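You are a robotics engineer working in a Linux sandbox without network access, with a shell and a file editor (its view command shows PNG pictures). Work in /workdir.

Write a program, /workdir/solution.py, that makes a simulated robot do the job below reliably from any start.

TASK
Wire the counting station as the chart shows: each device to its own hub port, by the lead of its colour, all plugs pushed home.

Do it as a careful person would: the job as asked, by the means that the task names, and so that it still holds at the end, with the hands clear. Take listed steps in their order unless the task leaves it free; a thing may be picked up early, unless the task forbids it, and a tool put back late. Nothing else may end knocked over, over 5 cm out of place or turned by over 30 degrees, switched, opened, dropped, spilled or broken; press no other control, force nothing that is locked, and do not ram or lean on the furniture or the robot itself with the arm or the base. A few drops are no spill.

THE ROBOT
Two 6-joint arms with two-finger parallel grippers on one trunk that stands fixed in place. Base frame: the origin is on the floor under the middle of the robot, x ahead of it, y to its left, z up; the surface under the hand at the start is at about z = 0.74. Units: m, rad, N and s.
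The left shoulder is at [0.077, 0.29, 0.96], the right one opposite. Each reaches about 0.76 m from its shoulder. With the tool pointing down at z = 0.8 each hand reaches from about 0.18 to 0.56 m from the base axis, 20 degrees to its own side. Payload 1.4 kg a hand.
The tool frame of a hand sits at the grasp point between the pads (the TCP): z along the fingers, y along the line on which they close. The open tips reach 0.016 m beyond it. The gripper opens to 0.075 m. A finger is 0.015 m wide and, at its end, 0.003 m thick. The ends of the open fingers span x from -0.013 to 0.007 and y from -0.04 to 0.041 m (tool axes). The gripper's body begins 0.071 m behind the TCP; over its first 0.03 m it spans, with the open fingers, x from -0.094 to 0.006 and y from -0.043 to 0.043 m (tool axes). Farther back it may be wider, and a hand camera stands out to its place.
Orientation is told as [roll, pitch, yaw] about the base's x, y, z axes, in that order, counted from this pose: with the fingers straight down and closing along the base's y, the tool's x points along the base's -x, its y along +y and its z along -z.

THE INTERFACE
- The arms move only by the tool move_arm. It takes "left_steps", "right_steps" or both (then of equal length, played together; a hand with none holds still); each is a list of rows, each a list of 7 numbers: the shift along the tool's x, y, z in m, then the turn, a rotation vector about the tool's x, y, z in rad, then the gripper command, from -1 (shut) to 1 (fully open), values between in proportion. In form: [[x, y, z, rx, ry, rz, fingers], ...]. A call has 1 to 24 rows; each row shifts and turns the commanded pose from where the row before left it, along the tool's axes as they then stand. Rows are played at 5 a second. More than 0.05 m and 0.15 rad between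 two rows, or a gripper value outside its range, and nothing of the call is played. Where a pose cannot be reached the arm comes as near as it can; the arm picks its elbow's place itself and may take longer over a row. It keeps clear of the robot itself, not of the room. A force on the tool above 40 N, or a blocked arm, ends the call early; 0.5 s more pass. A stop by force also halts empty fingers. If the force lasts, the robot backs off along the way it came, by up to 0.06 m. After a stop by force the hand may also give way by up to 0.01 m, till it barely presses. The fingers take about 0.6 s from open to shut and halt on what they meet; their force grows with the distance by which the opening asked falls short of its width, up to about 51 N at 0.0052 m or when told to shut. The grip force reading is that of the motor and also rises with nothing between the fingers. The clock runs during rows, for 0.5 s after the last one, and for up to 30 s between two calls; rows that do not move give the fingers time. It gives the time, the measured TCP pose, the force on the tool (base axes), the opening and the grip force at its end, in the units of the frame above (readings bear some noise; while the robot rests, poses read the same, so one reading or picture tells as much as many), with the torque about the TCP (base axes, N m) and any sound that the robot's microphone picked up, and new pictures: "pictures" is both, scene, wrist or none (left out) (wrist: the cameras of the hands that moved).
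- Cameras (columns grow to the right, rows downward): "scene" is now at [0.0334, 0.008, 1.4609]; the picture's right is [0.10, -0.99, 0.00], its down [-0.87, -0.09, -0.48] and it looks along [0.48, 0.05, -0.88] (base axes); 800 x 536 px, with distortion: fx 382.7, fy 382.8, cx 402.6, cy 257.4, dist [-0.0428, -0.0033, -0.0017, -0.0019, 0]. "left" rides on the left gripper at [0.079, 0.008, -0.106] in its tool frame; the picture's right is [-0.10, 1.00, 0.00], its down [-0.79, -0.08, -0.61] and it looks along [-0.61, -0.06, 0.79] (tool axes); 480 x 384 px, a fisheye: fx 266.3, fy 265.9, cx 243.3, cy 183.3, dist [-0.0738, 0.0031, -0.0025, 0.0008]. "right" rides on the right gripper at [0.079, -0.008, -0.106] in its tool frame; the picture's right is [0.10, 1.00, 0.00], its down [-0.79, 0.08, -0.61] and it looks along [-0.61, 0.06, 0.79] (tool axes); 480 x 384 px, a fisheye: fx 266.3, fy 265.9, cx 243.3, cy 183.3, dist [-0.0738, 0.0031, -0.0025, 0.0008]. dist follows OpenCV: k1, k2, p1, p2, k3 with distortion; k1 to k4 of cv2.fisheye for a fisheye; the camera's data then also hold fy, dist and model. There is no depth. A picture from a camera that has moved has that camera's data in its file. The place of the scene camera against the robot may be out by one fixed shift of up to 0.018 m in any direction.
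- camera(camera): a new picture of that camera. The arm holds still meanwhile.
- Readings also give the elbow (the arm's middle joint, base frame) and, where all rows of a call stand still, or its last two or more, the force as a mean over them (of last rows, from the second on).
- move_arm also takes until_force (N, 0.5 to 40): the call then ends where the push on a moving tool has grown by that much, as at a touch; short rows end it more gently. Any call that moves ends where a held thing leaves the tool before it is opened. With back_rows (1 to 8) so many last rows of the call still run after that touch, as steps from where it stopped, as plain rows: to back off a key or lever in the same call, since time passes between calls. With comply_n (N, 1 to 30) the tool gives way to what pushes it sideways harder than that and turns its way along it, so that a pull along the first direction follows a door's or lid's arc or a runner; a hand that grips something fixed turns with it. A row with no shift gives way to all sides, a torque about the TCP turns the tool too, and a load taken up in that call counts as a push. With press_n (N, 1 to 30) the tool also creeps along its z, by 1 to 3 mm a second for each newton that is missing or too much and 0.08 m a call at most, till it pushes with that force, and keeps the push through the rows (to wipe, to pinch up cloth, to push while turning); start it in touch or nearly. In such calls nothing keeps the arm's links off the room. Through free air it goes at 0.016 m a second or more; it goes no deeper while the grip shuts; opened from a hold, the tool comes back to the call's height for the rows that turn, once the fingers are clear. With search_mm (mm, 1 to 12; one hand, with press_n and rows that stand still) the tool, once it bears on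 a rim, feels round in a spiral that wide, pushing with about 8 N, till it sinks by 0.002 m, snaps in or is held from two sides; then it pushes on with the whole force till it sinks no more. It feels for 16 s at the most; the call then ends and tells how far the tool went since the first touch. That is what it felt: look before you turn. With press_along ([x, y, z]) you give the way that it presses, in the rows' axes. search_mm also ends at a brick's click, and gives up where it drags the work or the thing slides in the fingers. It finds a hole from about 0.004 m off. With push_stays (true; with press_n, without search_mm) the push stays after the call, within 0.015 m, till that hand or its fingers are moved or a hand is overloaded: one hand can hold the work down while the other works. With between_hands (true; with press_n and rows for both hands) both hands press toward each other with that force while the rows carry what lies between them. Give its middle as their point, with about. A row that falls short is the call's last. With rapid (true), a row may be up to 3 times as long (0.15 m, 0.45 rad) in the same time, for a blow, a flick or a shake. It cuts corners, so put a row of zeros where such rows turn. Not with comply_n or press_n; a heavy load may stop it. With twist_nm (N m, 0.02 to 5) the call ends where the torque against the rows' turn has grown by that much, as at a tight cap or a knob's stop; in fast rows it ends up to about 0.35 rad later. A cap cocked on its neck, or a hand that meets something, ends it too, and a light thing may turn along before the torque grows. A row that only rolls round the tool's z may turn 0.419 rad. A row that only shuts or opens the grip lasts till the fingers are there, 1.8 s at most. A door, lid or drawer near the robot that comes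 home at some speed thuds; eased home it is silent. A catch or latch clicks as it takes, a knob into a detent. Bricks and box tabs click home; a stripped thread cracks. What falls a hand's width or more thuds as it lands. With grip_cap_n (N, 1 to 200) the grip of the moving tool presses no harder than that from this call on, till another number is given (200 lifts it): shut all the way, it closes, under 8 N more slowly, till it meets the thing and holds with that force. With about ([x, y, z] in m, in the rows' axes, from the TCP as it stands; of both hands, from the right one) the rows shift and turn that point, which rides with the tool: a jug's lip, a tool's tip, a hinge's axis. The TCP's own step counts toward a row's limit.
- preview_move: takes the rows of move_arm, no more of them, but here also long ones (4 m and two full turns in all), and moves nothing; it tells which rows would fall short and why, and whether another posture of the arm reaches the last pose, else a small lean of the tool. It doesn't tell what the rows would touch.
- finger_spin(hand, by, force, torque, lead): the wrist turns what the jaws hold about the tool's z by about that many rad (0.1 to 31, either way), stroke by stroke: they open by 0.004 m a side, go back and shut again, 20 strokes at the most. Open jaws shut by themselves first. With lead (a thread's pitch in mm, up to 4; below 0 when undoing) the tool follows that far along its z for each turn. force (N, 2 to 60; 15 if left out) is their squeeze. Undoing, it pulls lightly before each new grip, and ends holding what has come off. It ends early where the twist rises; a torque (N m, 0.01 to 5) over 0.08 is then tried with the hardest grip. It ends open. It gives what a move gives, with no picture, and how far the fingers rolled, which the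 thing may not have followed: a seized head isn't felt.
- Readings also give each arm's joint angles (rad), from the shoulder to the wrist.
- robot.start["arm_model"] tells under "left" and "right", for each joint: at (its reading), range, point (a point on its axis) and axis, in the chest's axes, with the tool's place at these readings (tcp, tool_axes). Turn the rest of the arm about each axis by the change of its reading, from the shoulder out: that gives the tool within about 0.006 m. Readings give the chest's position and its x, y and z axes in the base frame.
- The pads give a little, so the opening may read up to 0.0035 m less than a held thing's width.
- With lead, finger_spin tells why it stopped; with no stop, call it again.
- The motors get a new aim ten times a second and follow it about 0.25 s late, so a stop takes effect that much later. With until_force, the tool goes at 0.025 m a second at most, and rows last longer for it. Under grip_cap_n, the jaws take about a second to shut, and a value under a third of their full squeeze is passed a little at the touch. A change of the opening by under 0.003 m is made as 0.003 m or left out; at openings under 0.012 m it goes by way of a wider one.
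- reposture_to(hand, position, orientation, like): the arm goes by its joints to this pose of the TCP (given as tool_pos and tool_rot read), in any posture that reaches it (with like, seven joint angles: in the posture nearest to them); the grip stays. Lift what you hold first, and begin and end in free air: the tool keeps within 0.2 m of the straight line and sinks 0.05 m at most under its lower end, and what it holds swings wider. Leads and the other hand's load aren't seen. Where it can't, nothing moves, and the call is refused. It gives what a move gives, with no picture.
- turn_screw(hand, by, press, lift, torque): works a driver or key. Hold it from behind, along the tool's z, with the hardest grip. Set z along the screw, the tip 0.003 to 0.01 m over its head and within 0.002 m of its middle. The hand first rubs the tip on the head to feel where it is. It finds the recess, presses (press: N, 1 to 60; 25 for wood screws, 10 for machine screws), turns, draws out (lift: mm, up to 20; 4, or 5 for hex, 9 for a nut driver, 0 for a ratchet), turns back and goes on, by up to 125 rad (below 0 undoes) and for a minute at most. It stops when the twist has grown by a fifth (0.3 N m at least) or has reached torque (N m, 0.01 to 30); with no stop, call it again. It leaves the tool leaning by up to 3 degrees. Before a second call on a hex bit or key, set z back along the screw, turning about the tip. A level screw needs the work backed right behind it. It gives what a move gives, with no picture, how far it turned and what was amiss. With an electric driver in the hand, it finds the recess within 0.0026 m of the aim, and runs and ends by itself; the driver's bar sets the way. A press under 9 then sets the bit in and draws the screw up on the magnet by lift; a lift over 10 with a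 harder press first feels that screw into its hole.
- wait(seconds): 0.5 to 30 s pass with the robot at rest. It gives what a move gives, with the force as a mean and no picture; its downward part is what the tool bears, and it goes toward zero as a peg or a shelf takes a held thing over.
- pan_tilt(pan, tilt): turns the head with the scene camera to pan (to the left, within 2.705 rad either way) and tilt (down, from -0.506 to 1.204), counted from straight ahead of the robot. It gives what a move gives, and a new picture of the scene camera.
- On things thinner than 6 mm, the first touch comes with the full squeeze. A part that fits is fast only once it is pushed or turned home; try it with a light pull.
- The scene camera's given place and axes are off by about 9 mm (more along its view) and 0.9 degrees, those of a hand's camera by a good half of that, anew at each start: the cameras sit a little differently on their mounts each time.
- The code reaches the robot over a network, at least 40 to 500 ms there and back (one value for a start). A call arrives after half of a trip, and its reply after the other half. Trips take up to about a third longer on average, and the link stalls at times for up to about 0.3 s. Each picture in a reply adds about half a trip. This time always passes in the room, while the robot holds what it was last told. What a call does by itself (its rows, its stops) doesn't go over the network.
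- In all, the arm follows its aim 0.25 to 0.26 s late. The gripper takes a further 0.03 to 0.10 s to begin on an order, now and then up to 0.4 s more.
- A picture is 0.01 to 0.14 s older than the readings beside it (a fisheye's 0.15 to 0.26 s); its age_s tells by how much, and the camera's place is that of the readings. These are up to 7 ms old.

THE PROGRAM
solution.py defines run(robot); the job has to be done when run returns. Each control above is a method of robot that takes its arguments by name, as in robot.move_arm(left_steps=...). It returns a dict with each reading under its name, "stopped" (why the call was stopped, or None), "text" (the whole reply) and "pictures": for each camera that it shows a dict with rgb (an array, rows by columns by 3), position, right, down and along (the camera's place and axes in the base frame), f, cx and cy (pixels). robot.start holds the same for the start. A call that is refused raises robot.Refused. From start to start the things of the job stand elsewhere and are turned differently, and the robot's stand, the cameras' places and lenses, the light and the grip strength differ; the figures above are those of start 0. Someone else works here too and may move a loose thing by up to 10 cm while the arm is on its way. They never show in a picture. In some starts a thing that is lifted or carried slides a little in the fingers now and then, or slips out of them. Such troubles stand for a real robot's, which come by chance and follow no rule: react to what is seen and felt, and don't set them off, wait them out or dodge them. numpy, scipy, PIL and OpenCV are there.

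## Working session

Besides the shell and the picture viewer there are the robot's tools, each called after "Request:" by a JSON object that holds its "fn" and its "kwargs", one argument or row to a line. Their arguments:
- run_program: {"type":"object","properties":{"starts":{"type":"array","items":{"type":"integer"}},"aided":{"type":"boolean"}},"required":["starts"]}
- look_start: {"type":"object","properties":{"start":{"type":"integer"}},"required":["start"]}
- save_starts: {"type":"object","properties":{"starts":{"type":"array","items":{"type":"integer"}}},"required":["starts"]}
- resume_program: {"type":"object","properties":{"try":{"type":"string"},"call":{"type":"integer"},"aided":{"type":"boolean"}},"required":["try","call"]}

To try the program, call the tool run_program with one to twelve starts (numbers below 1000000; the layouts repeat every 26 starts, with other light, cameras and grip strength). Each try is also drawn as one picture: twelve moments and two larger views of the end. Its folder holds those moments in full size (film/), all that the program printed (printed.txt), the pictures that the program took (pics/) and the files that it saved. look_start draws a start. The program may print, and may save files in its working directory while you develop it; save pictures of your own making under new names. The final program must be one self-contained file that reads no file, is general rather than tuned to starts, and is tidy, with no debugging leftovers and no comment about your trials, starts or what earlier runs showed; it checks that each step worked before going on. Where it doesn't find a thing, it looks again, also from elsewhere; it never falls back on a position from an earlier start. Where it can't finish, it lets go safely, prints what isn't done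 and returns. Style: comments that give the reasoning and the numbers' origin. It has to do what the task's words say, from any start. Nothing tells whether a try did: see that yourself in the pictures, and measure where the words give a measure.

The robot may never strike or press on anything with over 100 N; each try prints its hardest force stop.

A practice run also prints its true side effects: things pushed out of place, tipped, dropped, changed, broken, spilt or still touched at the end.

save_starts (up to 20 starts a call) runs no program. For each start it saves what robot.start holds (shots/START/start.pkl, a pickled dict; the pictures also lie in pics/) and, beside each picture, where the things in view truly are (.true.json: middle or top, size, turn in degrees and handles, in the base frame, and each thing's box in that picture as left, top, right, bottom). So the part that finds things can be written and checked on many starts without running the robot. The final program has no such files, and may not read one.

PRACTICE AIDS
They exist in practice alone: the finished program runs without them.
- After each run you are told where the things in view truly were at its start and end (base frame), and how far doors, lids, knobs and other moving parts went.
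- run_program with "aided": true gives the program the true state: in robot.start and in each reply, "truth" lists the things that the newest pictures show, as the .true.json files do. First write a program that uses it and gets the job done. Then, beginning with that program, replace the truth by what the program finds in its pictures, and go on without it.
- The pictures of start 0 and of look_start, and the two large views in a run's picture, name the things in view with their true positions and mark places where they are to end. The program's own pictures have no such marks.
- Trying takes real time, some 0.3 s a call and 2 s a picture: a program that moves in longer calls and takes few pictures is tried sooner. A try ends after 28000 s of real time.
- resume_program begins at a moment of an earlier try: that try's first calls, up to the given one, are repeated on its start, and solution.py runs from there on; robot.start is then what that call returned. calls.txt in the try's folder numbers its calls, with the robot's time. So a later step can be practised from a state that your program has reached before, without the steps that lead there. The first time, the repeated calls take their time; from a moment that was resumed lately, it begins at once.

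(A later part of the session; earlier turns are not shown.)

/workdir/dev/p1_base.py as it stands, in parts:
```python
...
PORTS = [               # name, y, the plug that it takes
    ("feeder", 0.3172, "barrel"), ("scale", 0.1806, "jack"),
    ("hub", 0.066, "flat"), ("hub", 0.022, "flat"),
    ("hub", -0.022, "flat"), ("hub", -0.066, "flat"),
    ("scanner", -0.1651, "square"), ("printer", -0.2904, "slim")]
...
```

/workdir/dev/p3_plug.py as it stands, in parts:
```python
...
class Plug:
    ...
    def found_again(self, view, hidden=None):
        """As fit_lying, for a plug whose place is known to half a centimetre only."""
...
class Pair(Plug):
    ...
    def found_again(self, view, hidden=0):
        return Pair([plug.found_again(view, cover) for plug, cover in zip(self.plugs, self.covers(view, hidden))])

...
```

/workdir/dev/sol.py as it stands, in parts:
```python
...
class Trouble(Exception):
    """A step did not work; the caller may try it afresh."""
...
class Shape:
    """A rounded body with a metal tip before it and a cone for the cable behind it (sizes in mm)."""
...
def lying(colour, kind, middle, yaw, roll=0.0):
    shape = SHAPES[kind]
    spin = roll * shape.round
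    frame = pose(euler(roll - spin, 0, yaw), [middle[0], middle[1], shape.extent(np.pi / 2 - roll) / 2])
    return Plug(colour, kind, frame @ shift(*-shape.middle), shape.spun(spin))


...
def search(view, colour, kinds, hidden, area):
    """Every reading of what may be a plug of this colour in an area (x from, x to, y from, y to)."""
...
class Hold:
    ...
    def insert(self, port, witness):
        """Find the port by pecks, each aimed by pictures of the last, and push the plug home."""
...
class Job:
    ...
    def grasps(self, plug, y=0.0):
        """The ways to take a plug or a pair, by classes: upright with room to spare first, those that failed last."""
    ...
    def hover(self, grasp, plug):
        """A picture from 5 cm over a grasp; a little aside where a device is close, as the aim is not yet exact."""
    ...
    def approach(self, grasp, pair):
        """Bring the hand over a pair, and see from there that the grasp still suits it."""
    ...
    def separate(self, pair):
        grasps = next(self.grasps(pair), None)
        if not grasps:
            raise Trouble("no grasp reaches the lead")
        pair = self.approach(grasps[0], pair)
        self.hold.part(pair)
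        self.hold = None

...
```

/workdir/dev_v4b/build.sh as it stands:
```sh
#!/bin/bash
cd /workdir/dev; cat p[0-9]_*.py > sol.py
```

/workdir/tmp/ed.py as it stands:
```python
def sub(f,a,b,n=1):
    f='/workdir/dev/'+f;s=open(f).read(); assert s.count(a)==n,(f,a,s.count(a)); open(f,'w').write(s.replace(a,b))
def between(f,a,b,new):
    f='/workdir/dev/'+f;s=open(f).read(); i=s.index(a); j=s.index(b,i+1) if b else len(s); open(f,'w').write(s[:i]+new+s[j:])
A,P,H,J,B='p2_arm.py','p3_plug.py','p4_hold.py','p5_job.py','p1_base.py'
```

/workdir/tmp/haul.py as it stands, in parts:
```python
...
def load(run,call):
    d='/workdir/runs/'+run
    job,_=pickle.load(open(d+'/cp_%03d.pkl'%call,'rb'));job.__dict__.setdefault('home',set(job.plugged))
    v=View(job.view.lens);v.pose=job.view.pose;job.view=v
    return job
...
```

```bash
cd /workdir; cat dev/p5_job.py
```

```text
# ---------------------------------------------------------------------------
# The job
# ---------------------------------------------------------------------------
TABLE_AREA = (-0.205, 0.14, -0.62, 0.62)    # where leads are looked for: from the table's edge to the chart
NARROW = 0.011          # a finger does not get between two plugs that lie closer than this
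DRAW_X = -0.11          # a cable that is drawn back to here leaves its plug midway on the free strip of the table
ROUNDS = 3
FLATTEST = -0.78        # with a hand pitched back this far, its camera is 1 cm over the table
MOST_BEND = 0.9         # a plug that is laid down further round from its cable's pull flips when it is let go
TIP_OVER = 0.8          # a plug on edge falls over from 0.5 to 0.7 rad on, by its kind
SPRING_BACK = 0.7       # else it turns back by about this share of that angle
CALIBRATION_POSES = [   # x, y, z, pitch, yaw for the left hand: they show labels and move every joint
    (-0.13, 0.14, 0.13, -0.5, -0.2), (-0.13, 0.22, 0.07, -0.55, -0.9), (-0.07, 0.05, 0.05, -0.65, 0),
    (-0.12, 0, 0.06, -0.4, 0.8), (-0.11, 0.06, 0.11, -0.1, 0)]
SPARE_POSES = [(-0.15, y, 0.1, -0.2, 0) for y in (0.1, 0.2, 0.02, 0.3, 0.15, 0.25)]


class Lead:
    def __init__(self, colour, ports):
        self.colour = colour
        self.hub, self.device = sorted(ports, key=lambda port: PORTS[port][0] != "hub")
        self.ports = [self.hub, self.device]
        self.side = np.sign(PORTS[self.device][1])
        # Every cable is 0.10 to 0.13 m longer than the way between its ports.
        self.length = abs(PORTS[self.hub][1] - PORTS[self.device][1]) + 0.12
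        self.long = self.length > 0.3
        self.cells = np.zeros((0, 2))   # where the head camera last saw its colour on the table
        self.loose = []                 # and its plugs there
        self.staged = False             # whether it lies as well as a carry by both plugs can make it
        self.tipping = 1                # the way that a plug on edge is tipped over next
        self.wrong = []                 # readings of plugs that the fingers or a closer look disproved


class Job:
    def __init__(self, robot):
        self.robot = robot
        self.arms = [Arm(robot, "left"), Arm(robot, "right")]
        self.station, self.view, self.hold, self.leads = None, None, None, []
        self.plugged = {}       # the plugs that are in their ports, home or not, as last seen
        self.failed = set()     # the grasps that have failed since the last one that held
        self.home = set()       # the ports whose plug was pushed home and has been flush at every look since

    # -- looking ------------------------------------------------------------
    def prepare(self):
        """Find the station, and learn each arm's errors from its labels."""
        for arm in self.arms:
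            arm.opening = OPEN_WIDTH
            arm.park()
        for head in (None, (0, 1.0), (0.3, 1.0), (-0.3, 1.0), (0, 0.75)):
            reply = self.robot.pan_tilt(pan=head[0], tilt=head[1]) if head else self.robot.camera(camera="scene")
            self.view = View(reply["pictures"]["scene"])
            self.station = find_station(self.view)
            if self.station:
                break
        else:
            raise Trouble("the station is not in sight")
        self.leads = [Lead(colour, [port for port, own in enumerate(self.station.colours) if own == colour])
                      for colour in COLOURS]
        for arm in self.arms:
            arm.station, arm.base = self.station, inverse(self.station.frame)
            for count, (x, y, z, pitch, yaw) in enumerate(CALIBRATION_POSES + SPARE_POSES):
                if count >= len(CALIBRATION_POSES) and arm.fingertip_pixels() is not None:
                    break
                arm.local = np.eye(4)
                goal = pose(hand_axes(0, pitch, yaw * arm.sign), [x, y * arm.sign, z])
                arm.note_fingertips(arm.look(arm.move(goal, picture=True)))
            arm.park()

    def survey(self):
        """A head picture with both arms out of the way."""
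        if any("pop" in sound for arm in self.arms for sound in arm.sounds):    # a plug has come out somewhere
            self.inspect_all()
        self.clear_hands()
        view = View(self.robot.camera(camera="scene")["pictures"]["scene"])
        view.pose, self.view = self.view.pose, view
        free = 1 - device_mask(view)
        for lead in self.leads:
            # A cable is two pixels wide here and pales by the blur; specks of grain are shorter than it.
            tinted = (view.tints[lead.colour] * free > 0.7).astype(np.uint8)
            _, parts, sizes, _ = cv2.connectedComponentsWithStats(tinted)
            pixels = np.argwhere((parts > 0) & (sizes[parts, cv2.CC_STAT_AREA] > 12))[:, ::-1]
            cells = view.on_level(pixels, 0.004)[:, :2] if len(pixels) else np.zeros((0, 2))
            lead.cells = cells[np.all((cells > TABLE_AREA[::2]) & (cells < TABLE_AREA[1::2]), axis=1)]

    def look_down(self, x, y):
        """A picture from a hand that points down: finer than the head's, and it shows what is beside the devices."""
        arm = self.engage(self.arms_for(y)[0])
        arm.opening = OPEN_WIDTH
        poses = [pose(hand_axes(0, pitch, 0), [x + 0.1 * pitch, y, SAFE_Z]) for pitch in (0, -0.1, -0.2, -0.35)]
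        goal = next((goal for goal in poses if arm.reaches(goal, margin=0.04)), poses[-1])
        view = arm.look(arm.travel(goal, picture=True))
        return view, arm.finger_mask(view)

    def seated(self, view, hidden, port):
        """The plug that this picture shows in the port, or None. One that has left the hand may hang by its tip."""
        colour, kind, mouth = self.station.colours[port], PORTS[port][2], port_frame(port)
        hidden = widened(np.maximum(hidden, surroundings(view, port, colour)), 1)
        shape = self.plugged[port].shape if port in self.plugged else None

        def trial(gap, droop, yaw, spread):
            pivot = mouth @ pose(euler(0, -droop, yaw))
            return Plug(colour, kind, pivot @ shift(-gap, 0, 0), shape).fit(view, spread, (3, 2, 2), pivot, hidden)

        plug = max((trial(gap, 0, 0, [0.003, 0.0003, 0.0002, 0.02, 0.01, 0.02]) for gap in (0, 0.003, 0.006, 0.009)),
                   key=lambda plug: plug.match + 10 * plug.frame[0, 3])
        if plug.match < 0.75:
            hanging = max((trial(SHAPES[kind].tip * out, droop, yaw, [0.001, 0.0005, 0.0005, 0.03, 0.1, 0.1])
                           for out, droop, yaw in product((0.4, 0.8), (0.1, 0.3, 0.5, 0.7), (0, -0.2, 0.2))),
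                          key=lambda plug: plug.support)
            if hanging.match > max(0.6, plug.match + 0.15):
                return hanging
        return plug if plug.match > 0.45 else None

    def inspect(self, *ports):
        """See from above which of these neighbouring ports hold a plug, and whether it is still flush."""
        self.let_go()
        middle, seen, flush = np.mean([PORTS[port][1] for port in ports]), {}, set()
        for x, y in ((-0.04, 0), (-0.05, 0.06), (-0.05, -0.06)):
            view, hidden = self.look_down(x, middle + y)
            for port in set(ports) - flush:
                plug = self.seated(view, hidden, port)
                if plug:
                    seen[port] = plug
                    # A round plug has next to no shoulder, so its outline tells its depth less well.
                    if -plug.frame[0, 3] < HOME_GAP * (2 if plug.shape.round else 1):
                        flush.add(port)
            if flush >= self.home & set(ports):
                break
        self.home -= set(ports) - flush
        self.plugged = {**{port: plug for port, plug in self.plugged.items() if port not in ports}, **seen}

    def inspect_all(self):
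        for arm in self.arms:
            arm.sounds.clear()
        for port in range(0, len(PORTS), 2):
            self.inspect(port, port + 1)

    def loose_plugs(self, lead, view, hidden=0, area=TABLE_AREA):
        """The lead's plugs that lie in an area of this picture, by their ports."""
        hidden = np.maximum(hidden, device_mask(view))
        for plug in self.plugged.values():
            hidden = np.maximum(hidden, plug.silhouette(view, 2))
        ports = [port for port in lead.ports if port not in self.plugged]
        kinds = [PORTS[port][2] for port in ports]
        readings = [plug for plug in search(view, lead.colour, kinds, hidden, area)
                    if not any(plug.kind == other.kind and np.linalg.norm(plug.middle - other.middle) < 0.012
                               for other in lead.wrong)]
        return dict(zip(ports, share_out(readings, kinds).values()))

    def seek(self, lead, y):
        return self.loose_plugs(lead, *self.look_down(-0.07, y), (*TABLE_AREA[:2], y - 0.16, y + 0.16))

    def find(self, lead, *ports):
        """The plugs for these ports, from the head picture or else from closer by."""
        plugs = self.loose_plugs(lead, self.view)
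        near = np.median(lead.cells[:, 1]) if len(lead.cells) else PORTS[ports[0]][1]
        for y in sorted((0.45, 0.27, 0.09, -0.09, -0.27, -0.45), key=lambda y: abs(y - near)):
            if not all(plugs[port] for port in ports):
                plugs = self.seek(lead, y)
        if not all(plugs[port] for port in ports):
            lead.wrong.clear()
            raise Trouble("a plug is not in sight")
        lead.loose = [plug for plug in plugs.values() if plug]
        return [plugs[port] for port in ports]

    def other(self, arm):
        return self.arms[arm is self.arms[0]]

    def engage(self, arm):
        self.other(arm).park()
        return arm

    # -- planning -----------------------------------------------------------
    def boxes(self, but=None):
        """What the hand has to keep clear of: the devices and the plugs in them."""
        plugs = [(-BODY - CONE, 0, PORTS[port][1] - 0.009, PORTS[port][1] + 0.009, 0, PORT_Z + 0.006, 0)
                 for port in self.plugged if port != but]
        return np.array([*DEVICES, *plugs])

    def arms_for(self, *ys):
        return self.arms if sum(ys) > 0 else self.arms[::-1]

    def grasps(self, plug, y=0.0):
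        """The ways to take a plug or a pair, by classes: upright with room to spare first, those that failed last."""
        arms, boxes = self.arms_for(plug.middle[1], y), self.boxes()
        for failed, (room, leans) in product((False, True), ((0.005, [0]), (0.005, [1, -1]), (0.001, [0, 1, -1]))):
            grasps = [Grasp(arm, pitch, reverse, lean)
                      for lean, pitch, reverse, arm in product(leans, (-0.3, -0.6, 0, FLATTEST), (False, True), arms)]
            grasps = [grasp for grasp in grasps if (grasp in self.failed) == failed and grasp.fits(plug, boxes, room)]
            if grasps:
                yield grasps

    def plugging_grasps(self, plug, port):
        """The grasps with which this plug could be pushed home."""
        grasps = [Grasp(arm, pitch) for arm in self.arms_for(plug.middle[1], PORTS[port][1])
                  for pitch in (-0.7, -0.75, -0.6, -0.5, FLATTEST)]
        return [grasp for grasp in grasps if abs(plug.roll) < MOST_ROLL + 0.05
                and grasp.fits(plug, self.boxes(port), 0.002, port_frame(port))]

    def direct_grasp(self, plug, port):
        """One of those with which it can also be taken, or None."""
        grasps = [grasp for grasp in self.plugging_grasps(plug, port) if grasp not in self.failed]
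        boxes = self.boxes(port)
        return next((grasp for room in (0.005, 0.001) for grasp in grasps if grasp.fits(plug, boxes, room)), None)

    def clutter(self, lead, plug):
        """All that lies on the table but for this plug and its cable."""
        return cKDTree(np.concatenate(
            [other.cells for other in self.leads if other is not lead] + [[[1.0, 0]]]
            + [mate.footprint / 1000 for mate in lead.loose if mate.kind != plug.kind]))

    def within_length(self, lead, place):
        """Whether the cable reaches this place without tugging at a plug that is in its port."""
        return all(np.hypot(place[0] + BODY + CONE, place[1] - PORTS[port][1]) < lead.length - 0.05
                   for port in lead.ports if port in self.plugged)

    def spots(self, lead, plug):
        """Places to lay a plug down at, the best first, each with the heading that the plug will come to rest in."""
        taken = self.clutter(lead, plug)
        behind, boxes, spots = apply(plug.frame, [-0.13, 0, 0]), self.boxes(), []
        for x, y in product((-0.07, -0.09, -0.11, -0.13), np.arange(-0.45, 0.46, 0.015)):
            drawn = np.array([x, y]) - behind[:2]
            pull = np.arctan2(drawn[1], drawn[0])
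            for bend in np.linspace(-MOST_BEND, MOST_BEND, 9):
                spot = lying(plug.colour, plug.kind, (x, y), pull + bend)
                cover = apply(spot.frame, np.outer(np.arange(0.01, -0.06, -0.015), [1, 0, 0]))
                if not self.within_length(lead, cover[-1]):
                    continue
                gaps = np.minimum(taken.query(cover[:, :2])[0], box_gaps(cover, boxes))
                rest = wrap(pull + (1 - SPRING_BACK) * bend)
                cost = (np.maximum(0, 0.03 - gaps).sum() + 0.3 * np.linalg.norm(spot.middle - plug.middle)
                        + max(0, 0.11 - np.linalg.norm(drawn))      # a cable can be drawn but not pushed
                        + 0.03 * abs(rest) + 0.02 * bend ** 2)
                spots.append((cost, len(spots), spot, rest, wrap(pull - heading(plug.frame)) + bend))
        return [entry[2:] for entry in sorted(spots)[:500]]

    def detour(self, lead, plug, port):
        """A grasp, and the tool's pose at a free spot from which the plug can then be taken for plugging in."""
        boxes, spots = self.boxes(), self.spots(lead, plug)
        later = self.plugging_grasps(lying(plug.colour, plug.kind, plug.middle, 0), port)
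        # The hand rolls a plug level, or one on edge past its tipping point: the other way if that did not last.
        rolls = [0] if abs(plug.roll) < ON_EDGE else [plug.roll + TIP_OVER * lead.tipping * way for way in (1, -1)]
        for grasps in self.grasps(plug):
            yaws = [hand_angles(grasp.tool(plug))[2] for grasp in grasps]
            # Best with room for a swing of 17 degrees either way; at the least, a step in the right direction.
            for roll, swings, (spot, rest, turned) in product(rolls, ((-0.3, 0.3), (0,), ()), spots):
                spot = lying(plug.colour, plug.kind, spot.middle, heading(spot.frame), roll)
                # The hand has to go round the way that the cable does, or it winds the cable up.
                grasp = next((grasp for grasp, yaw in zip(grasps, yaws) if abs(yaw + turned) < np.pi
                              and grasp.fits(plug, boxes, carried_to=spot.frame)), None)
                laid = (lying(plug.colour, plug.kind, spot.middle, rest + swing) for swing in swings)
                if grasp and all(any(next_grasp.fits(way, boxes) for next_grasp in later) for way in laid):
                    return grasp, grasp.carried(plug, spot.frame)
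        raise Trouble("no grasp reaches the plug")

    # -- acting -------------------------------------------------------------
    def hover(self, grasp, plug):
        """A picture from 5 cm over a grasp; a little aside where a device is close, as the aim is not yet exact."""
        arm = self.engage(grasp.arm)
        arm.opening = grasp.opening(plug)
        goals = [shift(x, y, 0.05) @ grasp.tool(plug) for x, y in ((0, 0), (-0.01, 0), (0, 0.01), (0, -0.01))]
        goal = max(goals, key=lambda goal: (arm.reaches(goal, margin=0.04),
                                            min(arm.clearance(goal, arm.opening, self.boxes()), 0.01)))
        return arm.look(arm.travel(goal, picture=True))

    def fetch(self, lead, port, plug):
        """Take a loose plug. Returns the spot to lay it at, or None if it can go straight into its port."""
        for _ in range(4):
            grasp, spot = self.direct_grasp(plug, port), None
            if not grasp:
                grasp, spot = self.detour(lead, plug, port)
            seen = plug.found_again(self.hover(grasp, plug))
            if seen.match < 0.55:
                seen = self.seek(lead, np.clip(plug.middle[1], -0.45, 0.45))[port]
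                if not seen:
                    lead.wrong.append(plug)
                    raise Trouble("the plug is not where it was seen")
                plug = seen
                continue
            planned, plug = plug, seen
            if (grasp.fits(plug, self.boxes(), 0.001) and abs(np.sin(plug.roll - planned.roll)) < MOST_ROLL
                    and np.linalg.norm(plug.middle - planned.middle) < 0.02):
                break
        else:
            raise Trouble("the looks at the plug do not agree")
        self.hold = hold = Hold(grasp, plug)
        hold.take()
        self.failed.clear()
        hold.check()
        if spot is None and not hold.flush:
            if abs(grasp.arm.width + PAD_GIVE - SHAPES[PORTS[sum(lead.ports) - port][2]].width) < 0.0008:
                lead.wrong.append(plug)     # it is the lead's other plug
            raise Trouble(f"the fingers hold {1000 * grasp.arm.width:.1f} mm, which is not the plug's width")
        lead.wrong.clear()
        if abs(plug.roll) > ON_EDGE:
            lead.tipping *= -1
        return spot

    def way_to(self, goal):
        """The height for carrying one plug, and whether by the lane. Low is best: lifted, it twists its lead over."""
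        low, high = sorted((goal[1, 3], self.hold.arm.pose[1, 3]))
        crossing = any(low - 0.02 < PORTS[port][1] < high + 0.02 for port in self.plugged)
        return (TRAIL_Z, True) if crossing else (PORT_Z + 0.014, False)

    def lay_at(self, spot):
        self.hold.carry(shift(0, 0, 0.015) @ spot, *self.way_to(spot))
        self.hold.lay()
        self.hold = None

    def watch(self, arm, port):
        """Bring this hand's camera to see the port from the side, over the cables and clear of the other hand."""
        arm.opening = 0.02
        for gap, pitch, yaw in product((0.135, 0.16), (-0.75, -0.5), (1.2, 1.0, 0.8)):
            axes = hand_axes(0, pitch, -yaw * arm.sign)
            end = np.array([-0.025 - gap / np.tan(yaw), PORTS[port][1] + gap * arm.sign, 0.08])
            goal = pose(axes, end - axes @ FINGER_END)
            if arm.reaches(goal) and arm.clearance(goal, arm.opening, self.boxes()) > 0.01:
                try:
                    arm.travel(goal, 0.11, rest=1)
                    return arm
                except Trouble:     # the robot keeps its arms further apart than that
                    continue
        raise Trouble("the other hand cannot watch the port")

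    def plug_in(self, port):
        """Push the held plug home, and see that it stays when the hand is off."""
        witness = self.watch(self.other(self.hold.arm), port)
        self.hold.insert(port, witness)
        self.plugged[port], self.hold = self.hold.plug, None
        self.home.add(port)
        witness.park()
        self.inspect(port)

    def retake(self, port):
        """A plug sticks in its port but is not home: push it on if it is straight, else draw it out and lay it down."""
        level = self.plugged.pop(port).moved(shift(-0.003, 0, 0) @ port_frame(port))
        grasp = self.direct_grasp(level, port)
        if not grasp:
            raise Trouble("no grasp reaches the plug in its port")
        view = self.hover(grasp, level)
        plug = self.seated(view, grasp.arm.finger_mask(view), port)
        if not plug:
            raise Trouble("the plug is not in its port after all")
        # The hand cannot pitch back with a drooping plug: its camera would be in the table.
        self.hold = Hold(grasp._replace(pitch=grasp.pitch - tilt(plug.frame)), plug)
        self.hold.take_in_port()
        if abs(tilt(plug.frame)) > 0.15:
            return self.let_go()
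        self.plug_in(port)

    def connect(self, lead, port):
        """One step towards having this plug home: turn it the right way, plug it in, or push it the last bit."""
        if port in self.plugged:
            return self.retake(port)
        plug, = self.find(lead, port)
        pair = Pair(lead.loose) if len(lead.loose) == 2 else None
        if pair and pair.tidy and pair.gap < NARROW:
            return self.separate(pair)
        spot = self.fetch(lead, port, plug)
        if spot is not None:
            return self.lay_at(spot)
        goal = self.hold.tool(shift(-0.018 - self.hold.plug.shape.tip, 0, 0) @ port_frame(port))
        self.hold.carry(goal, *self.way_to(goal))
        self.plug_in(port)

    def draw_out(self, lead, port):
        """Draw a plug into the open by its cable, which can be pinched further back and at a slant."""
        plug, = self.find(lead, port)
        view, hidden = self.look_down(-0.07, np.clip(plug.middle[1], -0.45, 0.45))
        boxes, cable = self.boxes(), list(cable_behind(view, plug.found_again(view, hidden)))
        for aside, (place, yaw), slant in product((0.06, -0.06), cable, (0, 0.5, -0.5)):
            # Drawn straight back, the lead's loop would spring it forward again; so rather open that loop as well.
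            x, y = DRAW_X - place[0], aside * np.sign(place[1] - PORTS[sum(lead.ports) - port][1])
            piece = lying(lead.colour, "cable", place, yaw + slant)
            for grasp in (Grasp(*way) for way in product(self.arms_for(place[1]), (-0.3, -0.6, 0), (False, True))):
                if (self.within_length(lead, place + [x, y, 0]) and grasp.fits(piece, boxes)
                        and grasp.fits(piece, boxes, carried_to=shift(x, y, 0) @ piece.frame)):
                    self.hover(grasp, piece)
                    self.hold = Hold(grasp, piece)
                    self.hold.drag(x, y)
                    self.hold = None
                    return
        raise Trouble("no grasp reaches the cable")

    def bay(self, lead):
        """The y at which a lead is laid out: its first plug then goes straight in, and leaves room at the second."""
        return PORTS[lead.device][1] + 0.034 if lead.long else PORTS[lead.hub][1] - 0.034

    def crowding(self, lead, frame):
        """How much of other leads lies where this one would, with its plugs at that frame."""
        x, y, _ = apply(inverse(frame), np.concatenate(
            [np.pad(other.cells, ((0, 0), (0, 1))) for other in self.leads if other is not lead])).T
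        return np.count_nonzero((np.abs(y) < 0.048) & (x < 0.03) & (x > (-0.07 if lead.long else -0.15)))

    def covering(self, lead):
        """How much of other leads lies between this one's ports. A plug there would be lifted through its loop."""
        low, high = sorted(PORTS[port][1] for port in lead.ports)
        return sum(np.count_nonzero((low - 0.02 < other.cells[:, 1]) & (other.cells[:, 1] < high + 0.02))
                   for other in self.leads if other is not lead)

    def berth(self, lead, pair, yaw):
        """The frame to lay a pair at: its bay if that is free, else a free place outside the other short lead's."""
        def frame(y):
            return pose(euler(0, 0, yaw), [-0.05 - 0.045 * abs(np.sin(yaw)), y, 0.005]) @ shift(BODY / 2, 0, 0)

        bays = [self.bay(other) for other in self.leads if other is not lead and not other.long]
        places = [y for y in self.bay(lead) + np.arange(-0.4, 0.401, 0.01)
                  if abs(y) < 0.4 and all(abs(y - bay) > 0.1 for bay in bays) and (y * lead.side > 0 or not lead.long)]
        return frame(min(places, key=lambda y: abs(y - self.bay(lead)) + 0.02 * self.crowding(lead, frame(y))))

    def approach(self, grasp, pair):
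        """Bring the hand over a pair, and see from there that the grasp still suits it."""
        pair = pair.found_again(self.hover(grasp, pair))
        if pair.match < 0.55 or not pair.tidy:
            raise Trouble("the lead is not as it was seen")
        if not grasp.fits(pair, self.boxes(), 0.001):
            self.failed.add(grasp)
            raise Trouble("from close by, the grasp does not suit the lead")
        self.hold = Hold(grasp, pair)
        return pair

    def separate(self, pair):
        grasps = next(self.grasps(pair), None)
        if not grasps:
            raise Trouble("no grasp reaches the lead")
        pair = self.approach(grasps[0], pair)
        self.hold.part(pair)
        self.hold = None

    def lay_out(self, lead):
        """Carry a whole lead by both plugs to its bay, facing the devices as nearly as a hand can turn it."""
        pair, boxes = Pair(self.find(lead, *lead.ports)), self.boxes()
        if not pair.tidy:
            lead.staged = True
            return
        # A long lead lies aslant, with its loop to the outside: the table is not deep enough for it.
        berths = [self.berth(lead, pair, yaw) for yaw in -lead.side * np.arange(0.5 * lead.long, 1.9, 0.1)]
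        if pair.middle[0] > -0.06:      # from beside a device it may have to be drawn into the open first
            berths.append(shift(-0.05, 0, 0) @ pair.frame)
        berth, grasp = next(((berth, grasp) for grasps in self.grasps(pair, self.bay(lead)) for berth in berths
                             for grasp in grasps if grasp.fits(pair, boxes, carried_to=berth)), (None, None))
        if not grasp:
            raise Trouble("no grasp reaches the lead")
        twist = pose_twist(inverse(berth) @ pair.frame)
        if np.linalg.norm(twist[:2]) < 0.025 and abs(twist[5]) < 0.45:
            lead.staged = True
            return
        goal = grasp.carried(pair, berth)
        self.approach(grasp, pair)
        self.hold.take()
        self.failed.clear()
        # The loop hangs clear of the table on the way, and is then drawn out behind the plugs.
        height, run_in = (0.2, 0.07) if lead.long and abs(twist[5]) > 1.2 else (0.1, 0.04)
        self.hold.carry(shift(0, 0, 0.012) @ goal, height, run_in=run_in * berth[:3, 0])
        self.hold.lay()
        self.hold = None

    def let_go(self):
        """After trouble: set down what a hand holds, well back from the devices."""
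        hold, self.hold = self.hold, None
        if not hold:
            return
        arm = hold.arm
        if hold.held is None:
            self.failed.add(hold.grasp)
        if arm.opening == 0 and arm.width > 0.004 and apply(arm.pose, FINGER_END)[2] > 0.012:
            arm.nudge(min(0, -0.09 - arm.pose[0, 3]), 0, 0, 0.05)
            hold.lay()
        else:
            hold.let_go()

    def clear_hands(self):
        self.let_go()
        for arm in self.arms:
            arm.park()

    def attempt(self, step, *arguments):
        """Whether a step went through. A picture that shows too little can also make a fit fail."""
        try:
            step(*arguments)
            return True
        except (Trouble, self.robot.Refused, ValueError, cv2.error) as trouble:
            print("Setback:", trouble)
            return False

    def afresh(self, step, *arguments):
        """Attempt a step with empty hands, on a new head picture."""
        return self.attempt(self.survey) and self.attempt(step, *arguments)

    def stage(self, lead):
        """A wrist turns so little that a long lead takes up to three carries, and each of them may fail."""
        lead.staged = any(port in self.plugged for port in lead.ports)
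        for _ in range(7):
            if not lead.staged:
                self.afresh(self.lay_out, lead)

    def wire(self, lead):
        """The plug that lies before its port goes in first; the other's long way then leaves no end loose."""
        for port in lead.ports[::-1] if lead.long else lead.ports:
            failures = 0
            for _ in range(7):
                if port not in self.home and not self.afresh(self.connect, lead, port):
                    self.attempt(self.inspect, port)    # the plug may have stayed in the port
                    failures += 1
                    if failures % 2 == 0 and port not in self.plugged:      # it would fail again as it lies
                        self.afresh(self.draw_out, lead, port)

    def work(self):
        if not (self.attempt(self.prepare) or self.attempt(self.prepare)):
            return
        self.attempt(self.survey)
        # The short leads lie on each other's side, so the first may have to wait beside its bay for the second.
        first, second = sorted((lead for lead in self.leads if not lead.long),
                               key=lambda lead: self.crowding(lead, shift(-0.036, self.bay(lead), 0)))
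        for _ in range(ROUNDS):
            for lead in (first, second, first):
                self.stage(lead)
            for lead in sorted(self.leads, key=lambda lead: np.inf if lead.long else self.covering(lead)):
                if lead.long:
                    self.stage(lead)
                self.wire(lead)
            self.attempt(self.inspect_all)
            if len(self.home) == len(PORTS):
                break

    def report(self):
        colours = self.station.colours if self.station else ["unseen"] * len(PORTS)
        missing = [f"the {colour} lead at the {name}" for port, ((name, _, _), colour) in enumerate(zip(PORTS, colours))
                   if port not in self.home]
        print("Not plugged home: " + ", ".join(missing) + "." if missing else "All eight plugs are home.")


def run(robot):
    job = Job(robot)
    try:
        job.work()
    finally:
        if not job.attempt(job.clear_hands):
            job.attempt(job.clear_hands)
        job.report()
```

```bash
cd /workdir; cp -r dev dev_bak_1550; python3 - <<'E'
import sys; sys.path.insert(0,'tmp')
from ed import *
sub(J,'''        self.wrong = []                 # readings of plugs that the fingers or a closer look disproved

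''','''        self.wrong = []                 # readings of plugs that the fingers or a closer look disproved

    def curls_inwards(self):
        """Whether the loop bends towards the hub, with the hub's plug on the inside of that bend."""
        places = {plug.kind: plug.middle[:2] for plug in self.loose}
        if len(places) < 2:
            return False
        inner, outer = (places[PORTS[port][2]] for port in self.ports)
        middle = (inner + outer) / 2
        loop = self.cells[np.linalg.norm(self.cells - middle, axis=1) > 0.07]
        if len(loop) == 0 or (outer - inner)[1] * self.side < 0:
            return False
        ahead, aside = middle - loop.mean(axis=0)
        return np.arctan2(aside * self.side, ahead) > 0.17      # ten degrees: more than a straight loop's scatter

    def order(self):
        """The ports in the order of plugging.

        The plug that lies before its port goes in first; the other's long way then leaves no end loose. But in a
        loop that curls inwards the device's strand would come to lie over the hub's, and be hooked up with it.
        """
        return self.ports[::-1] if self.long and not self.curls_inwards() else self.ports

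''')
sub(J,'''        """The plug that lies before its port goes in first; the other's long way then leaves no end loose."""
        for port in lead.ports[::-1] if lead.long else lead.ports:
''','''        for port in lead.order():
''')
sub(J,'''    def approach(self, grasp, pair):
        """Bring the hand over a pair, and see from there that the grasp still suits it."""
        pair = pair.found_again(self.hover(grasp, pair))
        if pair.match < 0.55 or not pair.tidy:
            raise Trouble("the lead is not as it was seen")
''','''    def approach(self, lead, grasp, pair):
        """Bring the hand over a pair, and see from there that the grasp still suits it."""
        pair = pair.found_again(self.hover(grasp, pair))
        if pair.match < 0.55:
            raise Trouble("the lead is not where it was seen")
        if not pair.tidy:
            lead.staged = True
            raise Trouble("from close by, the plugs do not lie side by side")
''')
E
grep -n "approach(\|separate(\|class Pair" dev/p*.py; sed -n '/^class Pair/,/^def /p' dev/p3_plug.py; grep -n "Setback\|not as it was" runs/055_start141/log.txt | head -30
```

```text
dev/p3_plug.py:181:class Pair(Plug):
dev/p5_job.py:381:            return self.separate(pair)
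dev/p5_job.py:434:    def approach(self, lead, grasp, pair):
dev/p5_job.py:448:    def separate(self, pair):
dev/p5_job.py:452:        pair = self.approach(grasps[0], pair)
dev/p5_job.py:475:        self.approach(grasp, pair)
class Pair(Plug):
    """A lead's two plugs side by side. A hand can take them as one, so that no end is left to swing about."""

    def __init__(self, plugs):
        axes = euler(0, 0, heading(plugs[0].frame + plugs[1].frame))
        (x0, y0, _), (x1, y1, _) = (plug.middle @ axes for plug in plugs)
        sides = [y + side * plug.shape.extent(plug.roll) / 2 for y, plug in zip((y0, y1), plugs) for side in (1, -1)]
        frame = pose(axes, axes @ [(x0 + x1 + BODY) / 2, (min(sides) + max(sides)) / 2, 0.005])
        super().__init__(plugs[0].colour, "pair", frame, Shape(1000 * np.ptp(sides), 10, 2, 0, 0, 0))
        self.plugs, self.gap = plugs, np.ptp(sorted(sides)[1:3])
        self.match = min(plug.match for plug in plugs)
        # The fingers must pass on both sides, and then have both bodies between their pads.
        self.tidy = (self.shape.width < OPEN_WIDTH - 0.006 and abs(x0 - x1) < 0.014
                     and abs(wrap(heading(plugs[0].frame) - heading(plugs[1].frame))) < 0.8)

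    def coloured(self, view):
        return min(plug.coloured(view) for plug in self.plugs)

    def covers(self, view, hidden):
        """For each plug, what hides its outline: its mate, where the two are close."""
        return [np.maximum(hidden, mate.silhouette(view, 1) * (self.gap < 0.006)) for mate in self.plugs[::-1]]

    def fit_lying(self, view, doubt, hidden=0):
        return Pair([plug.fit_lying(view, doubt, cover) for plug, cover in zip(self.plugs, self.covers(view, hidden))])

    def found_again(self, view, hidden=0):
        return Pair([plug.found_again(view, cover) for plug, cover in zip(self.plugs, self.covers(view, hidden))])

    def squeezed(self, frame):
        """The pair as it lies once the fingers have pushed it together at this frame."""
        left, right = sorted(self.plugs, key=lambda plug: -plug.middle @ self.frame[:3, 1])
        return side_by_side(self.colour, (left.kind, right.kind), apply(frame, self.shape.middle), heading(frame))


def lying(colour, kind, middle, yaw, roll=0.0):
113:Setback: the lead is not as it was seen
119:Setback: the lead is not as it was seen
125:Setback: the lead is not as it was seen
131:Setback: the lead is not as it was seen
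137:Setback: the lead is not as it was seen
143:Setback: the lead is not as it was seen
```

```bash
cd /workdir; sed -n 100,160p runs/055_start141/log.txt | cut -c1-220
```

```text
 211   434   sees radi yellow flat( -53,-419,-165) s407 f0.62 m0.89 yellow slim( -64,-373,-166) s298 f0.57 m0.90
 212   440   hover yellow flat( -54,-420,-167) s0 f0.00 m0.97 tilt -1 off [-1.3 -0.8 -0.2] marks 202
 212   440   hover yellow slim( -65,-373,-167) s0 f0.00 m0.96 tilt -2 off [-1.2  0.  -0.3] marks 202
 212   440   pair yellow pair( -59,-398,-167) s0 f0.00 m0.96 w 63.0 gap 33.1 True
 215   444   takefit pair along 0.0025 marks 153 m 0.95 loose 0.95 moved [-0.1 -0.1  0. ] [-0.1 -0.1  0. ] [(np.float64(0.95), 59), (np.float64(0.95), 53)]
 216   452   took right pitch (-0.3, True, 0) yellow pair( -60,-398,-166) s0 f0.00 m0.95 w 29.2 held [13.2  0.   7.9] [179.9  17.    0. ] end in plug [-10.2   0.   -5.4]
 216   452   carry right pair [ -93.7 -252.5   29.8] [  0.  -17.2 -99.8] (0.2,)
 222   467   part yellow flat(-100,-257,  80) s0 f0.00 m0.68 yellow slim( -85,-258,  81) s0 f0.00 m0.88 gap 0.4
 232   483 SURVEY home [1, 2, 5, 6]
 232   483   sees radi yellow flat(-112,-241,  82) s406 f0.67 m0.82 yellow slim( -61,-261,  77) s320 f0.62 m0.92
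 233   490   hover yellow flat(-114,-241,  84) s0 f0.00 m0.97 tilt -1 off [-1.9 -0.  -0.2] marks 143
 233   490   hover yellow slim( -62,-262,  77) s0 f0.00 m0.98 tilt -0 off [-0.9 -1.2  0.1] marks 143
 233   490   pair yellow pair( -89,-251,  80) s0 f0.00 m0.97 w 69.6 gap 39.6 False
Setback: the lead is not as it was seen
 236   494 SURVEY home [1, 2, 5, 6]
 236   494   sees radi yellow flat(-112,-240,  82) s424 f0.69 m0.83 yellow slim( -61,-261,  77) s313 f0.61 m0.92
 237   501   hover yellow flat(-114,-241,  84) s0 f0.00 m0.97 tilt -1 off [-1.9 -0.5 -0.3] marks 146
 237   501   hover yellow slim( -62,-262,  77) s0 f0.00 m0.98 tilt 1 off [-0.9 -1.3  0.2] marks 146
 237   501   pair yellow pair( -89,-251,  80) s0 f0.00 m0.97 w 69.5 gap 39.7 False
Setback: the lead is not as it was seen
 240   506 SURVEY home [1, 2, 5, 6]
 240   506   sees radi yellow flat(-112,-241,  82) s406 f0.67 m0.81 yellow slim( -61,-261,  77) s314 f0.61 m0.92
 241   512   hover yellow flat(-114,-241,  84) s0 f0.00 m0.97 tilt -1 off [-1.9 -0.1  0.1] marks 142
 241   512   hover yellow slim( -62,-262,  77) s0 f0.00 m0.98 tilt 1 off [-1.2 -1.5  0.3] marks 142
 241   512   pair yellow pair( -89,-252,  80) s0 f0.00 m0.97 w 69.4 gap 39.5 False
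Setback: the lead is not as it was seen
 244   517 SURVEY home [1, 2, 5, 6]
 244   517   sees radi yellow flat(-112,-241,  82) s406 f0.67 m0.82 yellow slim( -61,-261,  77) s307 f0.60 m0.92
 245   523   hover yellow flat(-114,-241,  84) s0 f0.00 m0.97 tilt -1 off [-2.  -0.1 -0.1] marks 141
 245   523   hover yellow slim( -62,-262,  77) s0 f0.00 m0.97 tilt 1 off [-1.1 -1.1  0.1] marks 141
 245   523   pair yellow pair( -89,-251,  80) s0 f0.00 m0.97 w 69.5 gap 39.7 False
Setback: the lead is not as it was seen
 248   528 SURVEY home [1, 2, 5, 6]
 248   528   sees radi yellow flat(-112,-241,  82) s412 f0.68 m0.80 yellow slim( -61,-261,  77) s321 f0.62 m0.92
 249   535   hover yellow flat(-114,-241,  84) s0 f0.00 m0.97 tilt -0 off [-2.2 -0.6  0.5] marks 144
 249   535   hover yellow slim( -62,-262,  77) s0 f0.00 m0.97 tilt 0 off [-1.1 -1.3  0.2] marks 144
 249   535   pair yellow pair( -89,-252,  80) s0 f0.00 m0.97 w 69.3 gap 39.6 False
Setback: the lead is not as it was seen
 252   539 SURVEY home [1, 2, 5, 6]
 252   539   sees radi yellow flat(-112,-241,  82) s418 f0.69 m0.81 yellow slim( -61,-261,  76) s314 f0.61 m0.92
 253   546   hover yellow flat(-114,-241,  84) s0 f0.00 m0.97 tilt -1 off [-2.2 -0.3  0.2] marks 138
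 253   546   hover yellow slim( -63,-262,  77) s0 f0.00 m0.97 tilt 0 off [-1.3 -1.5  0.5] marks 138
 253   546   pair yellow pair( -89,-252,  80) s0 f0.00 m0.97 w 69.5 gap 39.5 False
Setback: the lead is not as it was seen
 256   550 SURVEY home [1, 2, 5, 6]
 256   550   sees radi yellow flat(-112,-241,  82) s419 f0.69 m0.82 yellow slim( -61,-261,  77) s312 f0.61 m0.91
 257   556   hover yellow slim( -63,-264,  77) s0 f0.00 m0.94 tilt -0 off [-1.5 -2.7  0.6] marks 140
 260   560   takefit slim along 0.0003 marks 117 m 0.93 loose 0.94 moved [-0.1  0.1 -0.6] [-0.5 -1.7 -0.3] [(np.float64(0.93), 38)]
 262   565   took right pitch (-0.7, False, 0) yellow slim( -63,-264,  77) s0 f0.00 m0.93 w 11.8 held [-10.5   0.   25.3] [180.  -41.8 180. ] end in plug [-17.8   0.   -3.4]
 262   565   carry right slim [ -49.7 -290.4   45.9] [  0.  -41.8   0. ] (0.048, False)
 267   575     tip slim [-18.2  -1.1  -0.1] rpy [-0.   0.4  0.1] m0.79 end [-19.   -2.6] p-42.1 F [1. 1. 0.] marks 140
 269   578     tip slim [-3.   1.4  0.3] rpy [0.  0.2 0.2] m0.86 end [-19.8  -2.9] p-42.4 F [-1. -1.  0.] marks 127
 271   583     tip slim [ 2.2  0.6 -0.5] rpy [ 0.1 -0.1  0.1] m0.88 end [-19.9  -2.7] p-42.4 F [-7.  0.  1.] marks 122
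 271   583     push slim 12
 273   586     tip slim [ 3.4  0.1 -0.3] rpy [ 0.  -0.3  0.2] m0.84 end [-19.9  -2.8] p-42.2 F [-1.  0.  0.] marks 121
 273   586     push slim 19
 274   592    ! move_arm None snap []
 280   605   inspect 7 x 0.1 m0.93 marks 226
 283   608 SURVEY home [1, 2, 5, 6, 7]
 283   608   sees radi yellow flat^-90(-113,-237,  69) s376 f0.73 m0.90
 283   608   detour right pitch -0.6 rev False lean 0 -> [-112.3 -250.1   15.2] [ 51.3 -23.2  14.9]
```

```bash
cd /workdir; python3 - <<'E'
import sys; sys.path.insert(0,'tmp')
from ed import *
sub(J,'return self.separate(pair)','return self.separate(lead, pair)')
sub(J,'def separate(self, pair):','def separate(self, lead, pair):')
sub(J,'pair = self.approach(grasps[0], pair)','pair = self.approach(lead, grasps[0], pair)')
sub(J,'        self.approach(grasp, pair)','        self.approach(lead, grasp, pair)')
E
bash dev/build.sh; grep -n "approach\|separate\|wire" dev/harness.py
cat > tmp/t_order.py <<'E'
import sys,glob,re,pickle,os; sys.path.insert(0,'/workdir/dev')
from sol import *
Shape.spin=0
rows=[]
for d in sorted(glob.glob('runs/04[678]_*')+glob.glob('runs/050_*')+glob.glob('runs/055_*')):
    if not os.path.exists(d+'/log.txt'): continue
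    start=int(d.split('start')[1]); log=open(d+'/log.txt').read().split('\n')
    for col in ('yellow','green'):
        last=None
        for l in log:
            if 'sees radi '+col in l:
                ms=re.findall(r'(\w+) (flat|barrel|jack|square|slim)\S*?\(\s*(-?\d+),\s*(-?\d+),\s*(-?\d+)\)',l)
                if len(ms)==2: last=(int(l.split()[0]),ms)
            if re.search('took .* '+col+' (barrel|slim|flat)',l): break
        if not last: continue
        job,_=pickle.load(open(d+'/cp_%03d.pkl'%last[0],'rb')); lead=[x for x in job.leads if x.colour==col][0]
        lead.loose=[lying(col,m[1],(int(m[2])/1000,int(m[3])/1000),np.radians(int(m[4]))) for m in last[1]]
        rows.append((col,start%26,start,lead.curls_inwards(),lead.order(),lead.hub))
for r in sorted(rows,key=lambda r:r[:3]):
    if r[3]: print(r)
print(len(rows))
E
python3 tmp/t_order.py; python3 tmp/t_bend.py | awk '$7<8'; awk 'length>120' dev/sol.py
```

```text
('yellow', 4, 134, np.True_, [4, 7], 4)
('yellow', 4, 160, np.True_, [4, 7], 4)
('yellow', 4, 5022, np.True_, [4, 7], 4)
('yellow', 4, 5022, np.True_, [4, 7], 4)
96
green L0 130 heading 44 loop -28 n349 [-74. 350.]
green L0 431210 heading 52 loop -24 n314 [-62. 334.]
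green L2 106 heading 42 loop 0 n243 [-64. 340.]
green L2 132 heading 46 loop 2 n269 [-66. 339.]
green L17 121 heading 50 loop -6 n233 [-66. 338.]
green L23 153 heading 46 loop 4 n193 [-65. 338.]
yellow L4 134 heading 34 loop -34 n468 [ -64. -257.]
yellow L4 160 heading 47 loop -19 n363 [ -60. -249.]
yellow L4 5022 heading 51 loop -18 n436 [ -64. -244.]
yellow L4 5022 heading 44 loop -22 n452 [ -60. -253.]
yellow L9 113 heading 42 loop 1 n296 [ -60. -254.]
yellow L9 139 heading 40 loop 0 n246 [ -57. -255.]
yellow L16 120 heading 38 loop 2 n254 [ -65. -256.]
yellow L20 124 heading -146 loop -156 n230 [ -60. -463.]
```

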